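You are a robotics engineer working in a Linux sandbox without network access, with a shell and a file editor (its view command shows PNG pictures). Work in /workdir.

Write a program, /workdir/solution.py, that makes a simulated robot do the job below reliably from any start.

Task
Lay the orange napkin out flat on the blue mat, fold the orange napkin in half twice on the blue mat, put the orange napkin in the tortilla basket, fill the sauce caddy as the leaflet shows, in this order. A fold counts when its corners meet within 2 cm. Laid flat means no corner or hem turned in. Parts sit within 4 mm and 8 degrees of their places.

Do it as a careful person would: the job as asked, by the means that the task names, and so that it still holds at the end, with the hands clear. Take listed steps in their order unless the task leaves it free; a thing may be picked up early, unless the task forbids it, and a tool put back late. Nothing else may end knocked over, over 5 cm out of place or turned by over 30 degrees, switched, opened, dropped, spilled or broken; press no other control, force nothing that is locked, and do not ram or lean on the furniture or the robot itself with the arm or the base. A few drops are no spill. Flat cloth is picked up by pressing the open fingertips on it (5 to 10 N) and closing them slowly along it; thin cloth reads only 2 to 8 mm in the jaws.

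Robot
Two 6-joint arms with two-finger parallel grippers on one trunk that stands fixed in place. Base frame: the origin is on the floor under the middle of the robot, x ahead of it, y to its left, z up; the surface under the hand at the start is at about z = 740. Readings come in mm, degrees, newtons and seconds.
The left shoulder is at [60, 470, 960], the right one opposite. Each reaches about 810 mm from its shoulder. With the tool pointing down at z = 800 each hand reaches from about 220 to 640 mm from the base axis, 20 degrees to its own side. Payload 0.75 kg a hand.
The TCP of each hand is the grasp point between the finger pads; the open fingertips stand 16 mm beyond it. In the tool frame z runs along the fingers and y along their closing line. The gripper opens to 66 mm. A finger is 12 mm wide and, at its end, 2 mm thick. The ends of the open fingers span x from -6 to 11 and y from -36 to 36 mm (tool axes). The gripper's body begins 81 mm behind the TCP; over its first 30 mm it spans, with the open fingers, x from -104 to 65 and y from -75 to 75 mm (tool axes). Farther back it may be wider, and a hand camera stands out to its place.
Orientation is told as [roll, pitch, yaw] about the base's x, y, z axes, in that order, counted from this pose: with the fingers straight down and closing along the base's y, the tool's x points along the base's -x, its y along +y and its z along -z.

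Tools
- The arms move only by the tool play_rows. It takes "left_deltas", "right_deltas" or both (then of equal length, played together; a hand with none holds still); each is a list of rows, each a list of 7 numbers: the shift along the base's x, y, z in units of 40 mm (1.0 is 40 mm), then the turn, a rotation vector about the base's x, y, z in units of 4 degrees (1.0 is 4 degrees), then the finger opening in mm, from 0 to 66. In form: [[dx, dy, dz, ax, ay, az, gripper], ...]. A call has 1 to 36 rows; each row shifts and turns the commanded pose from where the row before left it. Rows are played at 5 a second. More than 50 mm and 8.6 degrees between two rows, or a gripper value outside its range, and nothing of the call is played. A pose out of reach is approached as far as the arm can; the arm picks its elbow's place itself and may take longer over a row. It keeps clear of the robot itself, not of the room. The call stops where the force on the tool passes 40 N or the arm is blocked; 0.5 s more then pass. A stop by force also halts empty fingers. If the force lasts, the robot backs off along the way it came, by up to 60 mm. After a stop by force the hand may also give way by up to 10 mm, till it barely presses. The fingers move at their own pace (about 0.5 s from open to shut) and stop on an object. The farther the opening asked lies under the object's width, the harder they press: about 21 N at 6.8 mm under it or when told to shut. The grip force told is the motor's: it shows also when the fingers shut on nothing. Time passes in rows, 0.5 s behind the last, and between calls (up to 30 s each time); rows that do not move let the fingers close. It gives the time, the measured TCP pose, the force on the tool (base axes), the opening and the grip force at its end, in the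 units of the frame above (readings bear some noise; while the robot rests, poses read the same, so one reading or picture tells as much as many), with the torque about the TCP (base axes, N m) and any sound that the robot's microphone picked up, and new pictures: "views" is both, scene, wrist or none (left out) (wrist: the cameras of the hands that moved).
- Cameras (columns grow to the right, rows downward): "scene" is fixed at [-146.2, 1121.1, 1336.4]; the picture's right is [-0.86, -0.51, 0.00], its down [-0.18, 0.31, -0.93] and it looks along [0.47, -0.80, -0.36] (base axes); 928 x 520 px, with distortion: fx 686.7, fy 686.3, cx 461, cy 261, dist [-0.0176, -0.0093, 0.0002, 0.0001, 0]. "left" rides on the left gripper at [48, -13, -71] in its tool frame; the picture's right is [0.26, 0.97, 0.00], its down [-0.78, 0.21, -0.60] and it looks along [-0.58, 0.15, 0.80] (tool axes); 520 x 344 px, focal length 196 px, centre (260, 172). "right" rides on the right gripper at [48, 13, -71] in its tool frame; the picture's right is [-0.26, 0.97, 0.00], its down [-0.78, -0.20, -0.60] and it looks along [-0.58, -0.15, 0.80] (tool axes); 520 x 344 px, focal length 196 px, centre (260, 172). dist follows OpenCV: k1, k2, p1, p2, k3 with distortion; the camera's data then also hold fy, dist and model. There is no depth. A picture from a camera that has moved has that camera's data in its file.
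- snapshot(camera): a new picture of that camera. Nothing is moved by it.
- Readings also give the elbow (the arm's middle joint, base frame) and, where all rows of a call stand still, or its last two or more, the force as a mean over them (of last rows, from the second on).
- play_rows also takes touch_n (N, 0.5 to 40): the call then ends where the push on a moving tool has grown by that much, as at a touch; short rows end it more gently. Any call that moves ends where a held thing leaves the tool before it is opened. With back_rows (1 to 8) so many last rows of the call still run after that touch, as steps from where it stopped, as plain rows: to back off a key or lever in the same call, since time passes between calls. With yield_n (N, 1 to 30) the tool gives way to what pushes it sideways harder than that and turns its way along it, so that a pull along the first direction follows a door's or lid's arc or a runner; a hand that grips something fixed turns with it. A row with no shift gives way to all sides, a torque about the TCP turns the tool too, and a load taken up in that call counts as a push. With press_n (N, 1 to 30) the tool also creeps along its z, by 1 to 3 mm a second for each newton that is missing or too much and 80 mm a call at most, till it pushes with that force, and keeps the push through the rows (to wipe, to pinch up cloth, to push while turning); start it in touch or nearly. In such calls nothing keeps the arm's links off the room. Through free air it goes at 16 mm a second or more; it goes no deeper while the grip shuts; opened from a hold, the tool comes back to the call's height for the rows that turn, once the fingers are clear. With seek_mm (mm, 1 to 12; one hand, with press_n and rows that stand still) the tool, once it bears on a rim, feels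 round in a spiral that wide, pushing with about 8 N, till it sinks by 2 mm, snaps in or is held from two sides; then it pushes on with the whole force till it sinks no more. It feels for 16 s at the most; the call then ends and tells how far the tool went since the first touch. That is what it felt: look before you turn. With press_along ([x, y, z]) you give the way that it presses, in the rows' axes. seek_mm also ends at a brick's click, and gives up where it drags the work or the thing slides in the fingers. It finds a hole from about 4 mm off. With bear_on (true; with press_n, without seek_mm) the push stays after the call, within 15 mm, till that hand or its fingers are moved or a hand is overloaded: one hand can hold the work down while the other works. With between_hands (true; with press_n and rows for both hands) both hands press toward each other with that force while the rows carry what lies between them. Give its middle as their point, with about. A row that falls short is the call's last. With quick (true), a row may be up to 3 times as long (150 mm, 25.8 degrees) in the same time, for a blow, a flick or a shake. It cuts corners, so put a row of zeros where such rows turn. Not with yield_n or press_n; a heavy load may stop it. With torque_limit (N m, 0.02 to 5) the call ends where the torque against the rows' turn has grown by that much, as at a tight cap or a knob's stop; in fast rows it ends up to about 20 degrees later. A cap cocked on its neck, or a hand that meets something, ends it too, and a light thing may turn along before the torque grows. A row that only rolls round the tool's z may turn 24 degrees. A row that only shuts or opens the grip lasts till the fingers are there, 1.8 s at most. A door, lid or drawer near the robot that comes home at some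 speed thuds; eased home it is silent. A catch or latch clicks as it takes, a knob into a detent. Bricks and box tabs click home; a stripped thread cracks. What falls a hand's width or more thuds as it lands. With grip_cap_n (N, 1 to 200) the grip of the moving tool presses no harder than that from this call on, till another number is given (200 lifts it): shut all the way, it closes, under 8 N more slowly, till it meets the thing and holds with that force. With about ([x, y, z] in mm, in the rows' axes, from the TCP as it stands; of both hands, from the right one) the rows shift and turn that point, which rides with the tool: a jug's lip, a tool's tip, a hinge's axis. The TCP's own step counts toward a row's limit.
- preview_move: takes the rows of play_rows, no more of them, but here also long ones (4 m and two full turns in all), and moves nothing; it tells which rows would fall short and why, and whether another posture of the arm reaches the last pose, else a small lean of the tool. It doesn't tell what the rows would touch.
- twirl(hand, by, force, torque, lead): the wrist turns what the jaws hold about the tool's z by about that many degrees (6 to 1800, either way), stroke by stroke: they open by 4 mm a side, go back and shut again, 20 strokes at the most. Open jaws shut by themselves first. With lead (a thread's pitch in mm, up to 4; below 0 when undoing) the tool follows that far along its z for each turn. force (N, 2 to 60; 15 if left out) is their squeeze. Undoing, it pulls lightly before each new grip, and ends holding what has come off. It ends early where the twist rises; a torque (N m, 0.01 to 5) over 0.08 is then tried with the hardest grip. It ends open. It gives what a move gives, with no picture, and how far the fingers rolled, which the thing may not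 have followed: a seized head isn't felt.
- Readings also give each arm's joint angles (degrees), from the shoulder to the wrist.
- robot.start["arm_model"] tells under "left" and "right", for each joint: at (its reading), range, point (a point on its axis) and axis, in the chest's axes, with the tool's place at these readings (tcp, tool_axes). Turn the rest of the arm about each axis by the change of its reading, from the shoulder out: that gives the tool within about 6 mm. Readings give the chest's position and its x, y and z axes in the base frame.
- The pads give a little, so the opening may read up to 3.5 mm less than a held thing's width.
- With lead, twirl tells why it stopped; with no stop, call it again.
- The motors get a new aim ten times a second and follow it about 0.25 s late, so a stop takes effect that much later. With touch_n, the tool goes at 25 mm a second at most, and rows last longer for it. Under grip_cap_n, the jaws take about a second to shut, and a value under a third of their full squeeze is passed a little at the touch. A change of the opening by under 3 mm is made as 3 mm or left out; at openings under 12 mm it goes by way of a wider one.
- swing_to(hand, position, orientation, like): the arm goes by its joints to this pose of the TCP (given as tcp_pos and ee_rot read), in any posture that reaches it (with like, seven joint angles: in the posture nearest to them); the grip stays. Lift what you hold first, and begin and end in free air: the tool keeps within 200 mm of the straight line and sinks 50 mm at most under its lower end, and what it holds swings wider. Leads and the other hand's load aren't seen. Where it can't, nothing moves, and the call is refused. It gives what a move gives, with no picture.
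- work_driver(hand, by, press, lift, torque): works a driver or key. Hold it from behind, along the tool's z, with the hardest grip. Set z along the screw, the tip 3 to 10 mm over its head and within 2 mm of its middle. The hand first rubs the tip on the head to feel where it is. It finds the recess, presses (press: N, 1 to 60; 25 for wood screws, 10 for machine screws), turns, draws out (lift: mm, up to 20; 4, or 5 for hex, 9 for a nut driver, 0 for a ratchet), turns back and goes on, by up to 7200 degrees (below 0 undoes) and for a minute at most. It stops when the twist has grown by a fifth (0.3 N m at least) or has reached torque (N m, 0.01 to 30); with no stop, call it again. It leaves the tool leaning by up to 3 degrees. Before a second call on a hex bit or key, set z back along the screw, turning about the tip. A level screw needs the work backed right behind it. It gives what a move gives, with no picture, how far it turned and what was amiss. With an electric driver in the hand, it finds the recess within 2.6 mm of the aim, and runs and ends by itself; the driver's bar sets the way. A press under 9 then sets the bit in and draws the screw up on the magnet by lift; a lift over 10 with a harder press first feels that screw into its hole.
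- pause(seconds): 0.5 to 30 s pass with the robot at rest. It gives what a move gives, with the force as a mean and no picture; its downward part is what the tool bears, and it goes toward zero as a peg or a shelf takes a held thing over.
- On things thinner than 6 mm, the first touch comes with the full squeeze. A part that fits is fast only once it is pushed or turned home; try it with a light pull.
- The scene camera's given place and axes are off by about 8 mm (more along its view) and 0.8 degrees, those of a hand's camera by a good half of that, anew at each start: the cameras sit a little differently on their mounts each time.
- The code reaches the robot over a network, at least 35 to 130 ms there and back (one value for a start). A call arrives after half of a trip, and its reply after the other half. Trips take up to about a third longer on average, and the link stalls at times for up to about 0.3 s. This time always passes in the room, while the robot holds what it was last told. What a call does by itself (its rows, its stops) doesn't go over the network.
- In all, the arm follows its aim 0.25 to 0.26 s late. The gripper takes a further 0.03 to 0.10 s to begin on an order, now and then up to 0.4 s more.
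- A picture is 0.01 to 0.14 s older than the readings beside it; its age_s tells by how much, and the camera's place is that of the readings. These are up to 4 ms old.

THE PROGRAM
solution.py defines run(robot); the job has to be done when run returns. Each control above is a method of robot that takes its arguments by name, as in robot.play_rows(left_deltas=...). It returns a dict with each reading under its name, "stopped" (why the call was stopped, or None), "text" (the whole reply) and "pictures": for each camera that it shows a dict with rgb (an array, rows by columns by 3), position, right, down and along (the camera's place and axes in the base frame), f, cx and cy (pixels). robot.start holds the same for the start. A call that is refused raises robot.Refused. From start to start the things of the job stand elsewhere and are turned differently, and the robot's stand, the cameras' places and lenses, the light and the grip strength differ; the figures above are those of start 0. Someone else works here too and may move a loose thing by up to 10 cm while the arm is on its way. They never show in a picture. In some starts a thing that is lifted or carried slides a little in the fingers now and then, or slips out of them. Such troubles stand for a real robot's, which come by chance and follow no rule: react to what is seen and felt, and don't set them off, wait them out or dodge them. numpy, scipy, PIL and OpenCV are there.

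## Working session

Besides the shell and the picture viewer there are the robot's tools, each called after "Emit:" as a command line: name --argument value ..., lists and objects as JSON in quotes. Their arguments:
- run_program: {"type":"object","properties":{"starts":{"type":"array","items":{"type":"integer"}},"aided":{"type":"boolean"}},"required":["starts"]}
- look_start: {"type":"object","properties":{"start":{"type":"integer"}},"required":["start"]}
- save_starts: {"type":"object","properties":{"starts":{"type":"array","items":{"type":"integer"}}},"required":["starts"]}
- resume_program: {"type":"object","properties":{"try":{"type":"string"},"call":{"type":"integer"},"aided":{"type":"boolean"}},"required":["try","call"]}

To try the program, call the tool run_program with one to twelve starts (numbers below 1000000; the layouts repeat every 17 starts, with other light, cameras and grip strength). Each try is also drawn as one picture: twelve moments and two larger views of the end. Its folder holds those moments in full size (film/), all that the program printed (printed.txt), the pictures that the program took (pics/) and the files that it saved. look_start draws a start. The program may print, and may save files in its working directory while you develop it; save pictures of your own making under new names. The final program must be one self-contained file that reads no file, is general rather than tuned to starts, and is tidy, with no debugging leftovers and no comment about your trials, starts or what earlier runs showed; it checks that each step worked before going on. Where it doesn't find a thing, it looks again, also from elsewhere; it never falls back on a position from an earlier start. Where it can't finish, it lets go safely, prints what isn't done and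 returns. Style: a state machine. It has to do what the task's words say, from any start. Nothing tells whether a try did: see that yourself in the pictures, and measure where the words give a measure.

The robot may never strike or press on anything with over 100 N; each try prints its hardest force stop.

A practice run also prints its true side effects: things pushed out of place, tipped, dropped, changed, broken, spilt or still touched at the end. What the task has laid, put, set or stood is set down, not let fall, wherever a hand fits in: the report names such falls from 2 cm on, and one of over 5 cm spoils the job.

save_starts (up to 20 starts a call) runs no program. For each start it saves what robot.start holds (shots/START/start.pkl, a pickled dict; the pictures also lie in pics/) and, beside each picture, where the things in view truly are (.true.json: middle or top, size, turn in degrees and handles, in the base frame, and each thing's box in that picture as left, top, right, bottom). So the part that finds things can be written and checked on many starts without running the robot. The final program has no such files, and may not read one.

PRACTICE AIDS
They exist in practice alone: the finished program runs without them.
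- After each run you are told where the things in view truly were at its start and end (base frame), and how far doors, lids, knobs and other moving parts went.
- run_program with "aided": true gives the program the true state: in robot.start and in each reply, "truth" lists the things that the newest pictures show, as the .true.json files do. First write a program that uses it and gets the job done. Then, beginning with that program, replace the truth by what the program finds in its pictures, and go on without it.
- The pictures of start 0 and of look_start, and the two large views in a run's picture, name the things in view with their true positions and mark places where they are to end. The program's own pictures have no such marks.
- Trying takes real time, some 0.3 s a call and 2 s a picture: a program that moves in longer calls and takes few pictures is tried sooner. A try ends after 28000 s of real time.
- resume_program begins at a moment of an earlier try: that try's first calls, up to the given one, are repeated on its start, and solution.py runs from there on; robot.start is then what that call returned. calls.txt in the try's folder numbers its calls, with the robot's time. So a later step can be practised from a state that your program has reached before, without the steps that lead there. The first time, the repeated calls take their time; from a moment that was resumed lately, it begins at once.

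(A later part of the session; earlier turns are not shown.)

```bash
cd /workdir; cat src/g_napkin.py
```

```text
# ---------------------------------------------------------------- spreading the napkin

class Spreader:
    """Lays the napkin out by lifting it at two tips, again and again, until these are two corners."""

    def __init__(self, hands):
        self.hands, self.rig, self.room = hands, hands.rig, hands.room
        x, y = self.room.mat[:2]
        self.home = np.array([max(x - 25, 432), min(y + 36, -18)])    # the middle of the spread napkin
        self.shuns = []     # points where taking hold led nowhere
        self.let_go = []    # points where the fingers last left the napkin
        self.shares = []    # how much of it showed before each lift by two tips, since the last by one
        self.stalls = 0     # how many of these lifts in a row gained nothing

    def improve(self, sheet):
        """Lift the napkin and lay it down once more; false if no part of it is in reach."""
        share = sheet.area / SIZE ** 2
        self.stalls = self.stalls + 1 if share < min(0.6, max(self.shares, default=0) + 0.05) else 0
        self.shuns += self.let_go * bool(self.stalls)
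        self.shares.append(share)
        if self.lies_on_mat(sheet) and self.stalls < 3 and len(self.shares) < 12 and self.spread(sheet):
            return True
        self.shares = []
        return self.draw_out(sheet)

    def lies_on_mat(self, sheet):
        return mat_distance(sheet.middle, self.room.mat) < 20

    def is_ready(self, sheet):
        """Whether it lies flat on the mat, within reach; a wave that comes back each time is let be."""
        return (sheet.is_flat(wavy=int(sum(share > 0.9 for share in self.shares) >= 2))
                and abs(bearing(sheet.axes[0])) < 18 and np.abs(sheet.middle - self.home).max() < 45
                and mat_distance(sheet.corners, self.room.mat).max() < 2)

    def merit(self, sheet, tip):
        """How well worth taking a tip is. What trailed farthest behind the hands is mostly a corner."""
        behind = norm(sheet.outline - np.mean(self.let_go or [sheet.middle], 0))
        trailed = bool(self.let_go) and behind[tip] > max(behind.max() - 15, 280 - 40 * len(self.let_go))
        shunned = sum(norm(sheet.outline[tip] - other) < 45 for other in self.shuns[-4:])
        return max(sheet.cornerness(tip), 0.9 * (trailed and sheet.area < 0.6 * SIZE ** 2)) - 0.6 * shunned

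    def take(self, grabs, stances):
        """Pinch the napkin; lets go again unless every hand holds cloth."""
        self.let_go = []
        if self.hands.hover(grabs, stances) and self.hands.pinch(grabs, stances):
            self.shuns.clear()
            return True
        note('untaken')  # dev
        self.shuns += [grab.point for side, grab in grabs.items() if not self.hands.grips(side)]
        self.hands.release(45)
        return False

    def draw_out(self, sheet, depth=26.0):
        """Lift the napkin by one tip and draw it out across the mat; false if no tip is in reach."""
        order = sorted(sheet.tips, key=lambda tip: -norm(sheet.outline[tip] - sheet.middle)
                       - 100 * self.merit(sheet, tip))
        spots = [sheet.inside(tip, depth) for tip in order] + [(sheet.middle, along(0))]
        for point, inward in spots:
            for side in HANDS[::1 if point[1] > self.room.mat[1] - 20 else -1]:
                grabs = {side: Grab(point, inward, 46, strict=45)}
                stances = self.hands.plan(grabs)
                if stances:
                    note('one', side=side, xy=point)  # dev
                    if self.take(grabs, stances):
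                        self.hands.carry([({side: at(self.rig.tip(side), 900)}, 45)])
                        self.trail(side)
                    return True
        return False

    def trail(self, side):
        """Let the napkin hang from one hand, then trail it onto the mat."""
        hands, sign = self.hands, self.rig.arms[side].sign
        hands.headings[side] = -45 * sign
        first, last = self.room.mat[:2] + [-170, -90 * sign], self.room.mat[:2] + [125, 140 * sign]
        if hands.carry([({side: at(self.room.mat[:2] + [0, 150 * sign], 1170)}, 45)]):
            hands.carry([({side: at(first + share * (last - first), z)}, 42)
                         for share, z in ((0, 1170), (0.15, 1090), (0.6, 900), (1, MAT_Z + 14))])
            self.let_go = [last]
        hands.release()

    def pairs(self, sheet):
        """Pairs of tips, those first that are most like two corners with a hem between them."""
        ranked = []
        for pair in itertools.combinations(sheet.tips, 2):
            span = sheet.outline[pair[0]] - sheet.outline[pair[1]]
            length, hem = norm(span), sheet.hem_between(*pair)
            if length > 150:
                score = hem + 0.4 * min(length, SIZE) - 1.5 * max(length - SIZE - 10, 0)
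                score += 30 * abs(span[1]) / length - 80 * (length < 250 and sheet.area > 0.58 * SIZE ** 2)
                score += sum(100 * self.merit(sheet, tip) for tip in pair)
                ranked.append((-score, pair, hem))
        return [entry[1:] for entry in sorted(ranked)[:8]]

    @staticmethod
    def grabs_for(sheet, pair, hem):
        """Ways to take two tips, one in each hand: (grabs, turn that squares them, penalty)."""
        for tips in (pair, pair[::-1]):
            left, right = sheet.outline[list(tips)]
            leftward = unit(left - right)
            swing = wrap(90 - bearing(leftward))
            if abs(swing) > 112:
                continue
            # Only a grip on the very edge lays the corners down without a tuck.
            yield ({side: Grab(*sheet.inside(tip, 25), 46) for side, tip in zip(HANDS, tips)},
                   swing, 4.0 if hem < 240 else 14.0)
            if hem > 0.6 * norm(left - right) and (hem > 240 or min(sheet.bend[list(tips)]) > 45):
                inward = across(leftward) * np.sign(across(leftward) @ (sheet.middle - left))
                edges = [sheet.outline[norm(sheet.outline - point + 8 * inward).argmin()]
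                         for point in (left - 12 * leftward, right + 12 * leftward)]
                yield {side: Grab.at_edge(edge, inward, 27) for side, edge in zip(HANDS, edges)}, swing, 0.0

    def spread(self, sheet):
        """Take two tips, let the napkin hang taut between them and lay it out; false if none will do."""
        for pair, hem in self.pairs(sheet):
            options = []
            for grabs, swing, penalty in self.grabs_for(sheet, pair, hem):
                stances = self.hands.plan(grabs)
                if stances:
                    cost = sum(stance[0] for stance in stances.values()) + (swing / 70) ** 2 + penalty
                    options.append((cost, grabs, stances, swing))
            if options:
                _, grabs, stances, swing = min(options, key=lambda option: option[0])
                note('two', a=grabs['left'].point, b=grabs['right'].point, hem=hem, psi=swing, edge=grabs['left'].by_edge, way=1)  # dev
                if self.take(grabs, stances):
                    self.lay_out(swing, grabs["left"].by_edge)
                return True
        return False

    def lay_out(self, swing, by_edge):
        """Hang the napkin squarely in front of the robot and trail it onto the mat."""
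        rig, hands = self.rig, self.hands
        tips, widest = hands.tips(), (135 if by_edge else 131)
        half = min(norm(tips["left"] - tips["right"]) / 2, widest) - 8

        def both(x, z):
            return {side: at(self.home + [x, arm.sign * half], z) for side, arm in rig.arms.items()}

        held = hands.carry([({side: at(tip, 860) for side, tip in tips.items()}, 45)])
        for side in HANDS:
            hands.headings[side] += swing
        if held and hands.carry([(both(-100, 1110), 45)]):
            half = self.draw_taut(widest) - 2
            note('taut', span=2 * half + 4)  # dev
            if self.shares[-1] < 0.45:
                hands.shake()
            end = SIZE / 2 - 36
            if hands.holding() and hands.carry(
                    [(both(end - 392, 1110), 45), (both(end - 200, 932), 40), (both(end - 40, 790), 40),
                     (both(end, MAT_Z + 18), 20)]):
                self.let_go = [tip[:2] + [15, 0] for tip in hands.tips().values()]
                hands.slip_off(along(0))
                return
        self.after_slip()

    def draw_taut(self, widest):
        """The hands part until they feel the pull; gives half their distance."""
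        rig = self.rig
        rig.move({side: pose(rig.tip(side) + [0, 3 * arm.sign, 0], pace=4) for side, arm in rig.arms.items()})
        rest = widest - norm(rig.tip("left") - rig.tip("right")) / 2
        if rest > 2:
            steps = int(np.ceil(rest / 5))
            rig.play({side: [[0, arm.sign * rest / steps / 40, 0, 0, 0, 0, 0]] * steps
                      for side, arm in rig.arms.items()}, touch_n=4)
        return norm(rig.tip("left") - rig.tip("right")) / 2

    def after_slip(self):
        """Bring down what is still held."""
        hands = self.hands
        note('slip', why=self.rig.stopped)  # dev
        hands.forget_empty()
        if len(hands.headings) == 1 and hands.tips().popitem()[1][2] > MAT_Z + 110:
            self.trail(*hands.headings)
        elif hands.headings:
            hands.carry([({side: at(tip, MAT_Z + 16) for side, tip in hands.tips().items()}, 30)])
            hands.release()


# ---------------------------------------------------------------- folding the napkin and putting it away

HALF = 147.0       # from the hems to the crease of a true fold
SHORTFALL = 6.0    # the first fold leaves so much of the lower hem bare, for the fingers to catch


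class Folder:
    """Folds the napkin by lifting its midline and trailing it down again; draws it into the basket."""

    def __init__(self, hands, flat):
        self.hands, self.rig = hands, hands.rig
        self.margins, self.width = flat.margins(), flat.sides()[0]
        self.home = np.array([max(hands.room.mat[0] - 175, 303) + HALF / 2, -34])    # of the halved napkin
        self.misses = 0    # how often the lower layer stayed behind

    def aim(self, side, grab, hems, inset, shift=0.0, layers=1):
        """Move a grab onto the midline between two hems, by the middle stripe, and so far inside the edge."""
        sheet, onward = self.hands.close_up(side, grab.point, layers), grab.onward
        if sheet.area:
            stripe = (self.margins[hems[0]] - self.margins[hems[1]]) / 2 - shift
            offset = sheet.stripe_near(grab.point + stripe * onward, onward, np.outer([2, 36], grab.inward))
            point = grab.point + offset * onward
            grab.point = sheet.edge_near(point, grab.inward) + inset * grab.inward if inset else point
            note('aim', s=side[0], off=offset, deep=(grab.point - point) @ grab.inward)  # dev

    def hang_and_lay(self, stances, spine, onward):
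        """Lift the held midline until the halves hang, and trail them so that it ends at `spine`."""
        hands, tips, line = self.hands, self.hands.tips(), across(onward)
        half = norm(tips["left"] - tips["right"]) / 2 + 1.5
        swing = turn([0, 0, wrap(bearing(line) - bearing(tips["left"] - tips["right"]))])
        ways = {side: [pose(at(tip, MAT_Z + 150), pace=22)] + [
            pose(at(spine - back * onward + self.rig.arms[side].sign * half * line, MAT_Z + height),
                 swing @ stances[side][2], pace=pace)
            for back, height, pace in ((160, 150, 22), (160, 150, 22), (130, 115, 22), (70, 62, 22), (12, 18, 14))]
            for side, tip in tips.items()}
        return self.lay_down(ways, onward)

    def lay_down(self, ways, onward):
        """Carry the held edge to the ends of these ways and let go; false if it got lost."""
        if self.rig.move(ways) and self.hands.holding():
            self.hands.slip_off(onward)
            return True
        note('lost', why=self.rig.stopped)  # dev
        self.hands.set_down()
        return False

    def fold_once(self, flat):
        """The near half ends on top of the far half."""
        hands, (away, rightward), corners = self.hands, flat.axes, flat.corners
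        grabs = {side: Grab.on_line(corners[ends].mean(0) - SHORTFALL / 2 * away, sign * rightward, away, 11)
                 for side, ends, sign in (("left", [0, 3], 1), ("right", [1, 2], -1))}
        stances = hands.plan(grabs)
        if not (stances and hands.hover(grabs, stances)):
            return False
        for side, grab in grabs.items():
            self.aim(side, grab, ("near", "far"), 11, -SHORTFALL / 2)
        if not hands.pinch(grabs, stances, exact=True):
            hands.unpinch(grabs)
            return False
        return self.hang_and_lay(stances, self.home + [HALF / 2, 0], along(0))

    def fold_twice(self, halved):
        """The right half ends on top of the left. The left hand, leaning, catches the bare lower hem."""
        hands, (away, rightward) = self.hands, halved.axes
        hem = halved.edge_near(halved.corners[:2].mean(0), away)
        inset, heading = 5.0 - self.misses, bearing(away)
        grabs = {"left": Grab.on_line(hem, away, -rightward, inset),
                 "right": Grab.on_line(halved.edge_near(hem + HALF * away, -away), -away, -rightward, 15)}
        crease = at(grabs["right"].point, MAT_Z)
        tilt = min(range(0, 20, 2), key=lambda tilt: max(self.rig.arms["right"].overreach(tool(heading, tilt), crease), 0))
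        stances = {"left": (0, heading, tool(heading, 27 + tilt)), "right": (0, heading, tool(heading, tilt))}
        if not hands.hover(grabs, stances):
            return False
        self.aim("left", grabs["left"], ("right", "left"), inset, layers=2)
        self.aim("right", grabs["right"], ("right", "left"), None, layers=3)
        hem = grabs["left"].point - inset * away
        if not (hands.pinch(grabs, stances, exact=True) and self.both_layers_rise(hem, away)):
            hands.unpinch(grabs)
            return False
        return self.hang_and_lay(stances, self.home + [-4, 56], along(90))

    def both_layers_rise(self, hem, away):
        """Lift a little more and see whether the mat has come bare where the hem lay."""
        self.rig.move({side: pose(at(tip, MAT_Z + 34), pace=10) for side, tip in self.hands.tips().items()}, rest=1)
        view = self.rig.view("left")
        pixels = view.project([at(hem + depth * away + aside * across(away), MAT_Z + 1)
                               for depth in (3, 5, 7, 9) for aside in (-4, 0, 4)])
        bare = np.mean(sample(view.rgb[..., 2], pixels) > sample(view.rgb[..., 0], pixels))
        note('mid2', bare=100 * bare, w=self.rig.arms['left'].width)  # dev
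        self.misses += bare < 0.5
        return bare >= 0.5

    def mend(self, sheet, side, excess, wanted):
        """Where to press on the top layer, and how to draw it, to bring its near corner to its place.

        That lies `wanted` inside the outline. If the corner is on the outline, it overhangs by `excess`.
        """
        inwards, corner = sheet.axes * [[1], [self.rig.arms[side].sign]], sheet.corners[HANDS.index(side)]
        top = sheet.top_corner(corner + (3 + np.array(wanted)) @ inwards, *inwards,
                               (self.margins["near"], self.margins[side]))
        short = np.maximum(inwards @ (top - corner), 0)
        shift = wanted - np.where(short > 2.5, short, -np.maximum(excess, 0))
        note('miss', s=side[0], short=short, over=np.array(excess), _top=top, _corner=corner, _in=inwards)  # dev
        return corner + (short + np.where(shift < 2, 26, 80)) @ inwards, shift @ inwards

    def mends_once(self, halved):
        near, right, _, left = halved.sides()
        return {side: self.mend(halved, side, [2 * (depth - HALF - 4), near - self.width - 3], [SHORTFALL, 0])
                for side, depth in zip(HANDS, (left, right))}

    def hem_mend(self, halved):
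        """Where and how to draw the top layer back so that the middle of the lower hem lies bare."""
        away, rightward = halved.axes
        hem = halved.edge_near(halved.corners[:2].mean(0), away)
        bare = SHORTFALL + halved.stripe_near(hem + (self.margins["near"] + SHORTFALL) * away, away,
                                              np.outer([-30, 30], rightward))
        note('bare', mm=bare)  # dev
        return hem + 45 * away, max(SHORTFALL + 2 + 2 * self.misses - bare, 0) * away

    def mend_twice(self, folded):
        near, right, _, _ = folded.sides()
        return self.mend(folded, "right", [0, 2 * (near - HALF - 4)], [SHORTFALL / 2, 0])

    def put_away(self, folded, basket):
        """Take the napkin by its spine and trail it over the rim into the basket."""
        hands, inward = self.hands, folded.axes[1]
        grabs = {"left": Grab.at_edge(folded.edge_near(folded.corners[[0, 3]].mean(0), inward), inward, 48, True)}
        grabs = OPT.get('away', lambda g, f: g)(grabs, folded)  # dev
        stances = hands.plan(grabs)
        if not (stances and hands.hover(grabs, stances) and hands.pinch(grabs, stances)):
            hands.release()
            return False
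        self.rig.picture('left'); note('taken', _c=REC.corners() if REC.truth else None)  # dev
        start, ahead = self.rig.tip("left")[:2], along(90 + basket[2])
        end = basket[:2] + 40 * ahead
        guides = np.array([start, start - 110 * inward, end - 170 * ahead, end])
        tail, way = start + 90 * inward, []
        for u in np.linspace(0, 1, 15)[1:]:
            point = np.dot([(1 - u) ** 3, 3 * u * (1 - u) ** 2, 3 * u * u * (1 - u), u ** 3], guides)
            pull = unit(point - tail)
            tail = point - 90 * pull
            height = np.interp(norm(end - point), [0, 25, 115, 200, 300], [20, 32, 65, 65, 24])
            heading = stances["left"][1] + wrap(bearing(pull) - bearing(-inward))
            way.append(pose(at(point, MAT_Z + height), tool(heading), pace=22))
        return self.lay_down({"left": way}, ahead)


def is_folded(sheet, quarters):
    """Whether the outline is about that of so many quarters of the napkin, side by side."""
    sides = np.tile([quarters * HALF, HALF], 2)
    return 0.85 < sheet.area / (quarters * HALF ** 2) < 1.3 and np.abs(sheet.sides() - sides - 3).max() < 24


def lies_in(sheet, basket):
    return np.abs((sheet.outline - basket[:2]) @ turn2(basket[2])).max() < BASKET_HALF - 4
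```

```bash
cd /workdir; cat src/e_sheet.py src/m_job.py
```

```text
# ---------------------------------------------------------------- the napkin as it lies

SIZE = 300.0              # of the napkin
CELL = 2.0                # size of a cell of the top view
PITCH = 40.0              # of the pale stripes
MARGINS = (23.5, 34.0)    # from a hem to the middle of the first pale stripe


class Sheet:
    """The napkin seen from above: its outline, and which parts of that are true hems."""

    def __init__(self, views, mat, centre, half=300.0, z=MAT_Z + 1.5):
        steps = np.arange(-half, half + 1, CELL)
        self.origin = np.asarray(centre[:2]) - half
        grid = np.stack(np.meshgrid(steps + centre[0], steps + centre[1], [z]), -1)[:, :, 0]
        warmth, pale, glow, straw, weight = [], [], [], [], []
        for view in views:
            pixels = view.project(grid)
            image = balanced(view)
            red, green, blue = (sample(image[..., c], pixels) + 3 for c in range(3))
            sharpness = norm(view.project(grid + [1, 0, 0]) - pixels) * norm(
                view.project(grid + [0, 1, 0]) - pixels)
            weight.append(view.sees(pixels) * (red + green + blue > 110) * sharpness ** 2)
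            warmth.append(np.minimum((red - blue) / (red + blue) + 0.12,
                                     (red - green) / (red + green) + 0.035))
            pale.append(np.minimum(green / red, 1))
            glow.append(red)
            straw.append((green - blue > 0.54 * (red - blue)) & (green > 1.15 * blue) & (red > green)
                         & (sample(view.rgb[..., 0], pixels) < 248) & (weight[-1] > 0))
        weight = np.array(weight)
        self.known = weight.sum(0) > 0
        self.pale, glow = (weight * [pale, glow]).sum(1) / (weight.sum(0) + 1e-12)
        warmth = np.where(weight > 0, warmth, 1).min(0)
        on_mat = mat_distance(grid[..., :2], mat) < -15
        straw = cv2.medianBlur(np.uint8(np.any(straw, 0) & ~on_mat), 3)
        basket = cv2.dilate(cv2.erode(straw, np.ones((7, 7))), np.ones((19, 19))) & straw
        self.mask = self.largest_piece(self.known & (warmth > 0) & (basket == 0), glow, on_mat)
        self.area = self.mask.sum() * CELL ** 2
        if self.area > 0:
            self.middle = self.place(np.argwhere(self.mask)[:, ::-1].mean(0))
            self.trace()

    def place(self, cells):
        return self.origin + CELL * np.asarray(cells)

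    def read(self, image, points):
        return sample(image.astype(np.float32), (points - self.origin) / CELL)

    def largest_piece(self, cloth, glow, on_mat):
        """The piece with the most orange in it, with its holes filled."""
        orange = cloth & (self.pale > 0.3) & (self.pale < 0.68)
        # Off the mat, pale stripes are told by lying near the orange and being about as bright.
        cloth &= orange | on_mat | maximum_filter(orange, 15) & (glow > 0.58 * maximum_filter(glow * orange, 15))
        cloth = cv2.morphologyEx(cloth.astype(np.uint8), cv2.MORPH_OPEN, np.ones((3, 3)))
        count, labels = cv2.connectedComponents(cloth)
        orange = np.bincount(labels[orange], minlength=count)
        orange[0] = 0
        mask = np.zeros_like(cloth)
        if orange.max() * CELL ** 2 > 2500:
            piece = (labels == orange.argmax()).astype(np.uint8)
            cv2.drawContours(mask, cv2.findContours(piece, cv2.RETR_EXTERNAL, 1)[0], -1, 1, -1)
        return mask

    def trace(self):
        """The outline at even steps, anticlockwise; its bends, hems and tips."""
        fine = cv2.resize(cv2.GaussianBlur(self.mask * 255, (0, 0), 0.8), None, fx=2, fy=2)
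        contour = max(cv2.findContours((fine > 127).astype(np.uint8), cv2.RETR_EXTERNAL, 1)[0], key=len)
        points = self.place((contour[::-1, 0] - 0.5) / 2)
        points = gaussian_filter1d(points, 1.5, axis=0, mode="wrap")
        way = np.r_[0, np.cumsum(norm(np.diff(points, axis=0)))]
        even = np.arange(0, way[-1], CELL)
        self.outline = np.column_stack([np.interp(even, way, part) for part in points.T])
        ahead = np.roll(self.outline, -12, 0) - self.outline
        behind = self.outline - np.roll(self.outline, 12, 0)
        self.bend = wrap(bearing(ahead.T) - bearing(behind.T))
        self.hem = self.find_hems()
        peaks = (self.bend == maximum_filter1d(self.bend, 21, mode="wrap")) & (self.bend > 28)
        self.tips = np.flatnonzero(peaks)

    def find_hems(self):
        """A hem has a stripe running beside it at the right distance; a crease mostly has not."""
        tangent = np.roll(self.outline, -7, 0) - np.roll(self.outline, 7, 0)
        tangent /= norm(tangent)[:, None] + 1e-9
        inward = across(tangent.T).T
        depths = np.arange(7, 52, 2.0)
        points = (self.outline[:, None, None] + depths[:, None, None] * inward[:, None, None]
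                  + np.linspace(-14, 14, 8)[:, None] * tangent[:, None, None])
        profile = np.percentile(self.read(self.pale, points), 30, axis=2)
        inside = self.read(self.mask, points).mean((1, 2)) > 0.8
        dark, light = np.percentile(self.pale[self.mask > 0], [20, 92])
        stripe = np.max([profile[:, np.abs(off) <= 2].max(1) - np.maximum(
            profile[:, (off <= -10) & (off > -26)].mean(1), profile[:, off >= 10].mean(1))
            for off in depths - np.array(MARGINS)[:, None]], 0)
        hem = inside & (stripe > 0.45 * (light - dark))
        return median_filter(hem.astype(np.uint8), 11, mode="wrap") > 0

    def hem_between(self, first, second):
        """The length of true hem on a nearly straight stretch of outline between two tips."""
        count, length = len(self.outline), 0.0
        for a, b in ((first, second), (second, first)):
            stretch = np.arange(a, a + (b - a) % count) % count
            if len(stretch) * CELL < 1.15 * norm(self.outline[a] - self.outline[b]):
                length = max(length, self.hem[stretch].sum() * CELL)
        return length

    def cornerness(self, tip):
        """How much a tip of the outline looks like one of the napkin's own corners."""
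        low, high = sorted(self.hem[(tip + way * np.arange(8, 26)) % len(self.hem)].mean()
                           for way in (-1, 1))
        square = abs(self.bend[tip] - 88) < 30
        return (0.6 * low + 0.4 * high) * square + 0.3 * min(self.bend[tip] / 90, 1.2)

    def inside(self, tip, depth):
        """The point that lies so far inside a tip of the outline, and the way in."""
        point = self.outline[tip]
        cells = self.place(np.argwhere(self.mask)[:, ::-1])
        inward = unit(cells[norm(cells - point) < 45].mean(0) - point)
        return point + depth * inward, inward

    def corners(self):
        """Where the straight sides meet: near left, near right, far right, far left."""
        axes = turn2(wrap(cv2.minAreaRect(np.float32(self.outline))[2], 90))
        corners = []
        for signs in np.array([[-1, 1], [-1, -1], [1, -1], [1, 1]]):
            points = self.outline @ axes * signs
            corner = points[points.sum(1).argmax()].copy()
            for axis in (0, 1, 0, 1):
                back = corner[1 - axis] - points[:, 1 - axis]
                side = points[(back > 14) & (back < 60) & (points[:, axis] > corner[axis] - 45), axis]
                corner[axis] = np.median(side) if len(side) else corner[axis]
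            corners.append(axes @ (corner * signs))
        return np.array(corners)

    def axes(self):
        """The ways along its sides: away from the robot, and to the right."""
        away = unit([-1, -1, 1, 1] @ self.corners + across([-1, 1, 1, -1] @ self.corners))
        return np.array([away, -across(away)])

    def sides(self):
        """Lengths of the near, right, far and left side."""
        return norm(np.roll(self.corners, -1, 0) - self.corners)

    def blunt(self):
        """How far the outline stays away from each corner."""
        return norm(self.outline - self.corners[:, None]).min(1)

    def along_sides(self):
        """For each side, the numbers of eighteen points of the outline that are spread along it."""
        ends = np.linspace(self.corners, np.roll(self.corners, -1, 0), 22, axis=1)[:, 2:-2]
        return norm(self.outline - ends[..., None, :]).argmin(-1)

    def hemmed(self):
        """For each half of each side, the share that is true hem."""
        return self.hem[self.along_sides()].reshape(8, -1).mean(1)

    def edge_near(self, point, inward):
        """Where the line that runs inward through this point meets the cloth."""
        depths, asides = np.arange(-19.75, 20, 0.5), np.linspace(-6, 6, 5)
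        cloth = self.read(self.mask, point + depths[:, None, None] * inward + asides[:, None] * across(inward))
        return point + (20 - 40 * cloth.mean()) * inward

    def stripe_near(self, point, normal, run):
        """How far along `normal` the nearest pale stripe lies, judged along the stretch `run`."""
        offsets = np.arange(-PITCH / 2, PITCH / 2, 0.5)
        points = point + offsets[:, None, None] * normal + np.linspace(*run, 16)
        seen = self.read(cv2.erode(self.mask & self.known, np.ones((3, 3))), points) > 0.9
        dark = np.percentile(self.pale[self.mask > 0], 30)
        paleness = ((self.read(self.pale, points) - dark) * seen).sum(1) / (seen.sum(1) + 2)
        return offsets[gaussian_filter1d(paleness, 6, mode="wrap").argmax()]

    def top_corner(self, guess, first, second, margins):
        """The top layer's corner near a guess, told by the stripes that run beside its two hems."""
        pale = np.where(cv2.erode(self.mask, np.ones((3, 3))) > 0, self.pale, np.median(self.pale[self.mask > 0]))
        offsets, slopes = np.arange(-PITCH / 2, PITCH / 2, 0.5), np.arange(-0.2, 0.21, 0.02)
        run, lines = np.arange(14, 95, 4.0), []
        for normal, tangent, margin in zip((first, second), (second, first), margins):
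            depth = margin + offsets[:, None, None] + slopes[:, None] * (run - 50)
            score = sum(weight * self.read(pale, guess + (depth + stripe)[..., None] * normal
                                           + run[:, None] * tangent).mean(-1)
                        for stripe, weight in ((0, 1), (PITCH, 0.6)))
            score = gaussian_filter(score, (3, 1), mode=("wrap", "nearest"))
            row, column = np.unravel_index(score.argmax(), score.shape)
            lines.append((offsets[row], slopes[column]))
        (offset_a, slope_a), (offset_b, slope_b) = lines
        depths = np.linalg.solve([[1, -slope_a], [-slope_b, 1]], [offset_a - 50 * slope_a, offset_b - 50 * slope_b])
        return guess + depths @ [first, second]

    def margins(self):
        """Of a spread napkin: how far the first stripes lie from the near, far, left and right hem."""
        (away, rightward), edges = self.axes, self.outline[self.along_sides()]
        inward = np.array([away, -rightward, -away, rightward])[:, None]
        narrow, wide = (self.read(self.pale, edges + margin * inward).mean(1) for margin in MARGINS)
        near, right, far, left = narrow - wide
        return dict(zip(("near", "far", "left", "right"),
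                        MARGINS[::1 if near > far else -1] + MARGINS[::1 if left > right else -1]))

    def is_flat(self, wavy=0):
        """Whether it is a full square with true hems; so many half sides may be wavy."""
        return (self.area > (0.89 + 0.04 * bool(wavy)) * SIZE ** 2 and np.abs(self.sides() - SIZE + 8).max() < 20
                and self.blunt().max() < 14 and np.sort(self.hemmed())[wavy] > 0.5)


def balanced(view):
    """The picture with the camera's colour cast taken out, judged by the green table."""
    image = view.rgb.astype(np.float32)
    table = is_table(smooth(view.rgb)) & (view.free > 0) & (image.max(2) < 250)
    if table.sum() < 2000:
        return image
    colour = np.median(image[table], 0)
    return image * TABLE_COLOUR * colour[1] / colour


TABLE_COLOUR = np.array([0.82, 1.0, 0.77], np.float32)


# ---------------------------------------------------------------- the job

STEPS = ("lay the napkin out flat", "fold the napkin in half twice", "put the napkin in the basket",
         "fill the sauce caddy")
# Spots to look at for the napkin and the basket, and other places from which to look for the rest.
SPOTS = np.array([(630, 300), (370, 340), (520, 450), (680, 100), (290, 150), (450, -350)], float)
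SHIFTS = [(0, 0, 0), (30, 45, -15), (-20, -50, 10)]


class Job:
    """A state machine: each state does one step or one check, and gives the next state."""

    # How often each state may be entered.
    LIMITS = {"calibrate": 3, "look_around": 3, "spread": 45, "fold_once": 8, "check_halved": 30,
              "fold_twice": 12, "check_folded": 24, "put_away": 8, "check_basket": 12,
              "take_stock": 14, "stand_up": 6, "fill": 20, "check_caddy": 1}

    def __init__(self, robot):
        self.robot, self.rig = robot, Rig(robot)
        self.hands = self.spreader = self.folder = self.filler = None
        self.napkin = self.basket = None    # as they were last seen
        self.done = 0                       # how many of the STEPS
        self.visits = dict.fromkeys(self.LIMITS, 0)
        self.repeats = 0                    # how often the state has followed on itself

    def run(self):
        state = self.calibrate
        state = OPT.pop('from', state)  # dev
        try:
            while state:
                state = enter(self, state)  # dev
                name = state.__name__
                self.visits[name] += 1
                if self.visits[name] > self.LIMITS[name]:
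                    raise Trouble(f"too many tries at '{name.replace('_', ' ')}'")
                following = state()
                self.repeats = self.repeats + 1 if following == state else 0
                state = following
        except (Trouble, self.robot.Refused) as trouble:
            self.give_up(trouble)

    def give_up(self, trouble):
        """Set down what is held, lift the hands and tell what is left."""
        try:
            if self.hands:
                self.hands.set_down()
                self.filler.put_back()
                self.hands.withdraw()
        except self.robot.Refused as refusal:
            print(f"The hands could not be withdrawn: {refusal}")
        print(f"Stopped: {trouble}. Not done: {'; '.join(STEPS[self.done:])}.")
        if self.done == 3:
            print(f"Not in the caddy: {', '.join(self.filler.waiting) or 'unknown'}.")

    # ------------------------------------------------------------ finding things

    def viewpoint(self, name):
        """Another shift of the hand for each visit of a state."""
        return SHIFTS[(self.visits[name] - 1) % len(SHIFTS)]

    def on_mat(self):
        self.napkin = Sheet(self.hands.survey(), self.hands.room.mat, self.hands.room.mat)
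        note('look', st=self.st, area=self.napkin.area / 900, **(dict(sides=self.napkin.sides(), blunt=self.napkin.blunt(), hem=self.napkin.hemmed()) if self.napkin.area > 15000 else {}))  # dev
        return self.napkin

    def find_napkin(self):
        """The napkin, on the mat or anywhere round it."""
        napkin = self.on_mat()
        if napkin.area and self.spreader.lies_on_mat(napkin):
            return napkin
        for spot in [napkin.middle, *SPOTS] if napkin.area else SPOTS:
            for _ in range(2):
                napkin = Sheet([self.hands.look_at(spot)], self.hands.room.mat, spot, 220, MAT_Z + 8)
                note('heap', area=napkin.area / 900)  # dev
                if not napkin.area or norm(napkin.middle - spot) < 70:
                    break
                spot = napkin.middle
            if napkin.area:
                return napkin
        raise Trouble("the napkin is not to be seen")

    def find_basket(self):
        """Look for the basket from more and more places; true once it is found."""
        views = []
        for spot in [SPOTS[1] if self.basket is None else self.basket[:2], *SPOTS[:5]]:
            views.append(self.hands.look_at(spot))
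            basket = find_basket(views)
            if basket is not None:
                self.basket = basket
                self.hands.room.posts["basket"] = basket_posts(basket)
                note('basket', at=basket)  # dev
                return True
        return False

    # ------------------------------------------------------------ the states

    def calibrate(self):
        mat = survey(self.rig, lift=25 * self.repeats)
        if mat is None:
            return self.calibrate
        self.hands = Hands(self.rig, Room(self.rig.arms, mat))
        self.spreader, self.filler = Spreader(self.hands), Filler(self.hands)
        note('cal', mat=mat, _arms={h: a.errors for h, a in self.rig.arms.items()})  # dev
        return self.look_around

    def look_around(self):
        """Learn what stands round the mat, so as to keep clear of it."""
        if not self.filler.take_stock(SHIFTS[self.repeats]) and self.repeats < 2:
            return self.look_around
        if not self.find_basket():
            raise Trouble("the basket is not to be seen")
        return self.spread

    def spread(self):
        self.done = 0
        napkin = self.find_napkin()
        if self.spreader.is_ready(napkin):
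            self.done, self.folder = 1, Folder(self.hands, napkin)
            return self.fold_once
        if not self.spreader.improve(napkin):
            raise Trouble("the napkin is out of reach")
        return self.spread

    def fold_once(self):
        return self.check_halved if self.folder.fold_once(self.napkin) else self.spread

    def corners_meet(self, mends, within, floor=MAT_Z):
        """Whether no corner needs mending; if some do, they are drawn together."""
        if max(norm(shift) for _, shift in mends.values()) < within + 1.5 * self.repeats:
            return True
        self.hands.nudge({side: mend for side, mend in mends.items() if norm(mend[1]) > 3.5}, floor)
        return False

    def check_halved(self):
        napkin = self.on_mat()
        if not is_folded(napkin, 2) or self.repeats == 5:
            return self.spread
        if (self.corners_meet(self.folder.mends_once(napkin), 6)
                and self.corners_meet({"left": self.folder.hem_mend(napkin)}, 4.5)):
            return self.fold_twice
        return self.check_halved

    def fold_twice(self):
        return self.check_folded if self.folder.fold_twice(self.napkin) else self.check_halved

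    def check_folded(self):
        napkin = self.on_mat()
        if not is_folded(napkin, 1) or self.repeats == 5:
            return self.spread
        if not self.corners_meet({"right": self.folder.mend_twice(napkin)}, 6):
            return self.check_folded
        self.done = 2
        return self.put_away

    def put_away(self):
        if not self.find_basket():
            raise Trouble("the basket is not to be seen")
        return self.check_basket if self.folder.put_away(self.napkin, self.basket) else self.check_folded

    def check_basket(self):
        """The napkin must lie in the basket with its corners still together."""
        view = self.hands.look_at(self.basket[:2], back=0)
        napkin = Sheet([view], self.hands.room.mat, self.basket, 180, BASKET_FLOOR + 6)
        note('inbasket', area=napkin.area / 900, **(dict(sides=napkin.sides(), off=np.abs((napkin.outline - self.basket[:2]) @ turn2(self.basket[2])).max()) if napkin.area else {}))  # dev
        if not (is_folded(napkin, 1) and lies_in(napkin, self.basket)) or self.repeats == 5:
            return self.spread
        self.folder.mend_twice(napkin)  # dev
        self.done = 3
        return self.take_stock

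    def take_stock(self):
        self.rig.move({"left": self.hands.parked("left")})
        found = self.filler.take_stock(self.viewpoint("take_stock"))
        if not self.filler.waiting:
            return self.check_caddy
        return self.fill if found else self.stand_up

    def stand_up(self):
        """What does not stand on the table may have fallen over."""
        self.filler.stand_up(self.viewpoint("stand_up"))
        return self.take_stock

    def fill(self):
        if not self.filler.set_next():
            return self.take_stock
        return self.fill if self.filler.waiting else self.check_caddy

    def check_caddy(self):
        if not self.filler.all_stand(SHIFTS):
            raise Trouble("not every thing is seen standing in the caddy")
        self.done = 4
        self.hands.withdraw()
        print("Done: the napkin lies folded in the basket and the caddy is filled.")
        return None


def run(robot):
    Job(robot).run()
```

```bash
cd /workdir; cat src/d_room.py src/z_dev.py dev/f3.py dev/g4.py dev/build.sh dev/table.py
```

```text
# ---------------------------------------------------------------- keeping clear

LEAFLET_WIDTH, LEAFLET_TOP, LEAFLET_SLOPE = 440.0, 1010.0, 0.33
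TRUNK = np.array([85.0, 960.0])    # its front and its top


class Room:
    """What stands round the mat, and hand poses that keep clear of it."""

    def __init__(self, arms, mat):
        self.arms, self.mat = arms, mat
        self.leaflet = mat[:2] + [MAT_HALF[0] + 5, -LEAFLET_WIDTH / 2], along(90)
        self.leaflet_seen = False
        self.posts = {}    # for each thing, rows of x, y, radius and top that cover it

    def to_leaflet(self, points, height):
        """About how far these points are from the leaflet; below 0 behind it."""
        end, direction = self.leaflet
        beside, before = np.moveaxis((points - end) @ np.c_[direction, across(direction)], -1, 0)
        return functools.reduce(np.maximum, [0.95 * (before + LEAFLET_SLOPE * (height - TABLE_Z)),
                                             height - LEAFLET_TOP, -beside - 20, beside - LEAFLET_WIDTH])

    def posts_but(self, name):
        return np.vstack([rows for other, rows in self.posts.items() if other != name] + [np.zeros((1, 4))])

    def gap(self, balls, but=None):
        """The least distance from these balls to the things on the table, the leaflet and the trunk."""
        (centres, radii), posts = balls, self.posts_but(but)
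        beside = np.maximum(norm(centres[:, None, :2] - posts[:, :2]) - posts[:, 2], 0)
        above = np.maximum(centres[:, 2:] - posts[:, 3], 0)
        trunk = (centres[:, [0, 2]] - TRUNK).max(1)
        return (np.min([self.to_leaflet(centres[:, :2], centres[:, 2]), np.hypot(beside, above).min(1), trunk], 0)
                - radii).min()

    def blank_out(self, views, names):
        """Mark the leaflet and the named things as not seen in these views."""
        (end, direction), circle = self.leaflet, along(np.arange(0, 360, 30)).T
        lean = at(-LEAFLET_SLOPE * across(direction), 1) * (LEAFLET_TOP - TABLE_Z)
        solids = [[at(end + (first + width) * direction + 8 * across(direction), TABLE_Z) + rise * lean
                   for width in (0, 40) for rise in (0, 1)] for first in np.arange(-35, LEAFLET_WIDTH, 40)]
        solids += [[at(post[:2] + (post[2] + 5) * way, z) for way in circle for z in (TABLE_Z, post[3] + 5)]
                   for name in names for post in np.array(self.posts.get(name, []))]
        for view, solid in itertools.product(views, solids):
            if ((solid - view.position) @ view.axes[:, 2]).min() > 30:
                cv2.fillConvexPoly(view.free, cv2.convexHull(np.int32(view.project(solid))), 0)

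    def highest(self, start, end, but=None):
        """The top of the tallest thing near the line between two places."""
        posts = self.posts_but(but)
        near = norm(np.linspace(start, end, 30)[:, None] - posts[:, :2]).min(0) < posts[:, 2] + 70
        return posts[near, 3].max(initial=TABLE_Z)

    def grip_cost(self, side, point, heading, tilt, opening, name):
        """How awkward it is to have the fingers so on both sides of that point of a thing."""
        arm, axes = self.arms[side], tool(heading, tilt)
        tip, twist = point + 12 * axes[:, 2], wrap(heading - arm.outward(point))
        if max(arm.overreach(axes, tip), arm.overreach(axes, tip + 45 * UP)) > -4 or abs(twist) > 153:
            return np.inf
        balls = arm.balls(axes, tip, opening)
        gap, (wrist, *_, elbow) = self.gap(balls, but=name), balls[0][-8:]
        bend = np.degrees(np.arccos(unit(wrist - elbow) @ axes[:, 2]))
        cost = (max(20 - gap, 0) / 5) ** 2 + (twist / 80) ** 2
        cost += (max(210 - norm((wrist - arm.shoulder)[:2]), 0) / 15) ** 2
        return cost + (max(35 - bend, 0) / 10) ** 2 + (max(bend - 105, 0) / 5) ** 2 if gap > -3 else np.inf

    def astride(self, side, point, tilt, opening, name):
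        """The best (cost, heading) for tilted fingers on both sides of an upright thing."""
        return min((self.grip_cost(side, point, heading, tilt, opening, name), heading)
                   for heading in self.arms[side].outward(point) + np.arange(-152, 153, 8.0))

    def stances(self, side, tip, heading, opening, strict=25.0, cant=np.eye(3)):
        """Poses with level fingertips at that point, best first: (cost, heading, axes, balls)."""
        arm, found = self.arms[side], []
        outward = arm.outward(tip)
        turns = np.arange(-100, 101, 10.0)
        for own in heading + 180 * np.round((outward - heading) / 180) + turns:
            for tilt in np.arange(-24, 43, 6.0) if abs(own - outward) <= 100 else ():
                axes = cant @ tool(own, tilt)
                if arm.overreach(axes, tip) <= 0:
                    balls = arm.balls(axes, tip, opening)
                    gap = self.gap(balls)
                    if gap > 8:
                        cost = (wrap(own - heading, 180) / strict) ** 2 + (tilt / 30) ** 2
                        cost += ((own - outward) / 150) ** 2 + (max(25 - gap, 0) / 12) ** 2
                        found.append((cost, own, axes, balls))
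        return sorted(found, key=lambda stance: stance[0])

    def together(self, choices):
        """The cheapest stances of one or two hands that leave room between them, or None."""
        if len(choices) == 1:
            return next(({side: found[0]} for side, found in choices.items() if found), None)
        pairs = sorted(itertools.product(choices["left"][:60], choices["right"][:60]),
                       key=lambda pair: pair[0][0] + pair[1][0])
        return next((dict(zip(HANDS, pair)) for pair in pairs[:1500]
                     if apart(pair[0][3], pair[1][3]) > 25), None)

    def carrying(self, tips, headings):
        """Tool axes for shut hands at these points, near the given headings and well clear."""
        best = -np.inf, None
        for share, lean in itertools.product((1, 0.6, 0.3, 0), (0, 12, 24, 36, -12)):
            axes, balls = {}, []
            for side, tip in tips.items():
                arm = self.arms[side]
                outward = arm.outward(tip)
                heading = outward + share * np.clip(wrap(headings[side] - outward), -115, 115)
                axes[side] = arm.leaned(tip, tool(heading), lean)
                balls.append(arm.balls(axes[side], tip, 30))
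            gap = min([self.gap(b) for b in balls] + [apart(*balls) - 15] * (len(balls) - 1)
                      if len(balls) > 1 else [self.gap(balls[0])])
            if gap > 12:
                return axes
            best = max(best, (gap, axes), key=lambda entry: entry[0])
        return best[1]


# ======== development harness ========
import pickle, os, time, sys, re, traceback, io, zlib, glob
class Rec:
    def __init__(s, robot):
        globals()['REC']=s; s._r=robot; s.start=robot.start; s.Refused=robot.Refused; s.truth={}; s.n=0; s.f=open('log.pkl','wb'); s.txt=open('dev.txt','w',buffering=1); s.t=0
        s.num=int(re.search(r'start(\d+)',os.getcwd()).group(1)); s.keep('start',{},robot.start)
    def keep(s,name,k,r):
        for t in r.get('truth',[]) or []: s.truth[t['name']+('T' if 'top' in t else '')]=t
        q=dict(r); q['pictures']={c:dict(p,rgb=cv2.imencode('.jpg',p['rgb'][...,::-1],[cv2.IMWRITE_JPEG_QUALITY,98,cv2.IMWRITE_JPEG_SAMPLING_FACTOR,cv2.IMWRITE_JPEG_SAMPLING_FACTOR_444])[1].tobytes()) for c,p in (r.get('pictures') or {}).items()}
        s.put(name,k,q)
    def put(s,name,k,q): pickle.dump((s.n,name,k,q),s.f); s.f.flush()
    def say(s,*a): print(*a,file=s.txt)
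    def mark(s,name,/,**k): s.put('mark',dict(k,name=name),{}); s.say('==',name,' '.join('%s=%s'%(a,str(np.round(b,1).tolist() if isinstance(b,(np.ndarray,float)) else b).replace(' ','')) for a,b in k.items() if not a.startswith('_')),s.state() if name in('look','inbasket','heap','over') else '')
    def state(s):
        n=s.truth.get('orange napkin')
        if not n: return ''
        c=np.array(n['own_corners']); D=norm(c[:,None,:2]-c[None,:,:2])
        return 'C%s P%s o%s'%(str(c.astype(int).tolist()).replace(' ',''),str(np.sort(D[np.triu_indices(4,1)]).round().astype(int).tolist()).replace(' ',''),n['lies_open'])
    def corners(s): return np.array(s.truth['orange napkin']['own_corners'])
    def __getattr__(s,name):
        def f(**k):
            t=time.time(); r=getattr(s._r,name)(**k); s.n+=1; s.keep(name,k,r); s.t=r.get('t') or s.t
            n=[x for x in r.get('truth',[]) or [] if 'napkin' in x['name']]
            s.say(s.n,name[:5],'w%.0f'%(time.time()-t),'t',r.get('t'),{a:b for a,b in k.items() if 'deltas' not in a and a!='views'} or '',r.get('stopped') or '',*re.findall(r'(\w+) hand out of reach.*?\((.*?;.*?)\)',r.get('text','')),
                  *['%s %s %s F%s w%s'%(h[0],np.round(r[h+'_tcp_pos']).astype(int),np.round(r[h+'_ee_rot']).astype(int),np.round(r[h+'_force']).astype(int),r[h+'_gripper_width']) for h in HANDS if h+'_deltas' in k and h+'_tcp_pos' in r],
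                  'C %s %s'%(str(np.array(n[0]['own_corners'],int).tolist()).replace(' ',''),n[0]['lies_open']) if n else '', r.get('sound') or '')
            return r
        return f
def note(name,**k): REC.mark(name,**k)
class _P(pickle.Pickler):
    def persistent_id(s,o):
        if o is globals().get('REC'): return 'robot'
        if isinstance(o,type) and o.__name__ in ('Job','Rig','Arm','Room','Hands','Spreader','Folder','Filler','Sheet','View','Grab'): return 'cls:'+o.__name__
class _U(pickle.Unpickler):
    def persistent_load(s,p): return globals().get('REC') if p=='robot' else globals()[p[4:]]
def thaw(b): return _U(io.BytesIO(zlib.decompress(b))).load()
def redirect(job,name): return name
def enter(job,state):
    globals()['JOB']=job
    name=redirect(job,state.__name__); job.st=name
    keep=job.rig.reply; job.rig.reply={k:v for k,v in keep.items() if k!='pictures'}
    nap=job.napkin
    if name not in('fold_once','fold_twice','put_away'): job.napkin=None
    b=io.BytesIO(); _P(b).dump(job); job.napkin=nap
    note('state',to=name,n=REC.n,t=REC.t,_job=zlib.compress(b.getvalue(),1))
    return getattr(job,name)
_move=Rig.move
def _watched(rig,ways,*a,**k):
    job=globals().get('JOB')
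    if not job or not job.hands: return _move(rig,ways,*a,**k)
    room=job.hands.room; W=in_step(ways); P={s:x.pose() for s,x in rig.arms.items()}; gr=999; ga=rig.closest(ways)
    but=job.filler.waiting[0] if job.st=='fill' and job.filler.waiting else None
    for n in range(max(map(len,W.values()))):
        Q=dict(P)
        for s,w in W.items(): Q[s]=(P[s][0] if w[n][1] is None else w[n][1],P[s][1] if w[n][0] is None else np.array(w[n][0],float)); Q[s]=(rig.arms[s].leaned(Q[s][1],Q[s][0]),Q[s][1])
        for u in np.linspace(0,1,7)[1:]:
            for s in W: gr=min(gr,room.gap(rig.arms[s].balls(turn(turn_of(Q[s][0]@P[s][0].T)*u)@P[s][0],P[s][1]+(Q[s][1]-P[s][1])*u,40),but))
        P=Q
    if ga<15 or gr<3: REC.say('   !! gap arms %.0f room %.0f'%(ga,gr))
    r=_move(rig,ways,*a,**k)
    e={s[0]:np.round(rig.tip(s)-P[s][1],1).tolist() for s in W if norm(rig.tip(s)-P[s][1])>5}
    if e: REC.say('   miss',e)
    return r
Rig.move=_watched
def resume(robot,src,call):
    "the job of an earlier try as it was at that call"
    L=[]; f=open(glob.glob(f'/workdir/runs/{src}')[0]+'/log.pkl','rb')
    while True:
        try: L.append(pickle.load(f))
        except Exception: break
    k=[k for n,name,k,r in L if name=='mark' and k['name']=='state' and n==call][-1]
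    st=dict(L[0][3]); st.update({a:v for a,v in robot.start.items() if a!='arm_model'}); robot.start=st
    robot=Rec(robot); job=thaw(k['_job'])
    robot.mark('cal',mat=job.hands.room.mat,_arms={h:a.errors for h,a in job.rig.arms.items()})
    robot.run=int(re.search(r'/(\d+)_start',os.getcwd()).group(1))
    return job,getattr(job,k['to'])
def dev_drop(f):
    if f.held.name not in OPT.get('drop',[]): return False
    OPT['drop'].remove(f.held.name); rig=f.rig; p=f.held.foot(); d=OPT.get('dropdir',0)
    f.bring([(p+14*UP,10),(at(p,885),30)],f.held.heading)
    c=plane((330,-560),(480,-280),0)[::10,::10,:2].reshape(-1,2); P=f.room.posts_but(f.held.name); q=c[(norm(c[:,None]-P[:,:2])-P[:,2]).min(1).argmax()]
    ax=turn(50*at(along(d),0))@tool(f.arm.outward(q),0)
    rig.move({'right':[pose(at(q,930),tool(f.arm.outward(q),0),pace=30),pose(at(q,880),ax,pace=20),pose(),pose(grip=66),pose()]})
    f.let_go(58); note('dropped'); return True
OPT={}; RNG=np.random.default_rng(0)
def pinched(rig,grabs,empty,attempt,w0,t0):
    for s in empty:
        g=grabs[s]; R=t0[s][0]; y=R[:,1]*np.sign(R[:2,1]@g.inward)
        REC.mark('pinch',s=s[0],k='SE'[1-g.still] if g.by_edge else 'N',n=attempt,op=round(g.opening),roll=round(norm(g.roll)),F=PRESS,w=(OPT['first'][s][0],w0[s],rig.arms[s].width),rl=float(np.degrees(np.arcsin(y[2]))),
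                 _st=JOB.st,_first=OPT['first'][s],_pose=t0[s],_point=g.point,_inward=g.inward,_ok=rig.arms[s].width>0.4)
def redirect(job,name):
    if REC.t>OPT['until'] and name not in('check_basket','check_folded','check_halved'): raise Trouble('time')
    if OPT['caddy']:
        if name=='spread': return 'take_stock'
        if name=='take_stock' and job.visits[name]>=6 or name=='check_caddy':
            print('caddy',REC.t,job.filler.waiting,job.filler.all_stand(SHIFTS)); OPT['caddy']=False; return 'spread'
        return name
    if name=='take_stock':
        print('BASKET',job.visits['spread'],REC.t,REC.state().split(' ',1)[-1])
        if not OPT.get('whole'): raise Trouble('enough')
    if name in('fold_once','fold_twice','put_away'): print(name,job.visits['spread'],REC.t,REC.state().split(' ',1)[-1])
    return name
def run(robot):
    robot=Rec(robot); v=robot.num
    OPT.update(caddy=False,until=480)
    job=Job(robot)
    try: return job.run()
    except Exception: robot.say(traceback.format_exc()); print('CRASH',traceback.format_exc()[-300:])
TABLE=eval(open('/workdir/dev/table.py').read())
def redirect(job,name):
    if name in OPT['stop']: raise Trouble('enough: '+name)
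    if name in('fold_once','fold_twice','put_away'): print(name,REC.t,REC.state().split(' ',1)[-1] if REC.truth else '')
    return name
def run(robot):
    num=int(re.search(r'/(\d+)_start',os.getcwd()).group(1)); src,call,k=TABLE[num]
    job,state=resume(robot,src,call); globals()['JOB']=job; OPT.update(stop=('spread','take_stock')); OPT.update(k)
    job.spreader=Spreader(job.hands); job.visits=dict.fromkeys(Job.LIMITS,0); job.give_up=lambda t: print(t,REC.t,REC.state())
    if job.folder and not hasattr(job.folder,'home'): job.folder.home=np.array([max(job.hands.room.mat[0] - 175, 295) + HALF / 2, -34]); job.folder.misses=0
    Job.give_up=lambda s,t: print(t,REC.t,REC.state()); del job.give_up
    OPT['from']=getattr(job,k['at']) if 'at' in k else state
    job.run()
#!/bin/bash
# build.sh [experiment file] : dev build;  build.sh final : clean build
cd /workdir
if [ "$1" == final ]; then cat src/[a-y]_*.py | grep -v '# dev$' > solution.py; grep -n 'OPT\|note(' solution.py | grep -v 'def note\|\.note(' ; else cat src/[a-y]_*.py src/z_dev.py $1 > solution.py; fi
python3 -m py_compile solution.py && wc -l solution.py
{40:('027_start48',100,dict()),
}
```

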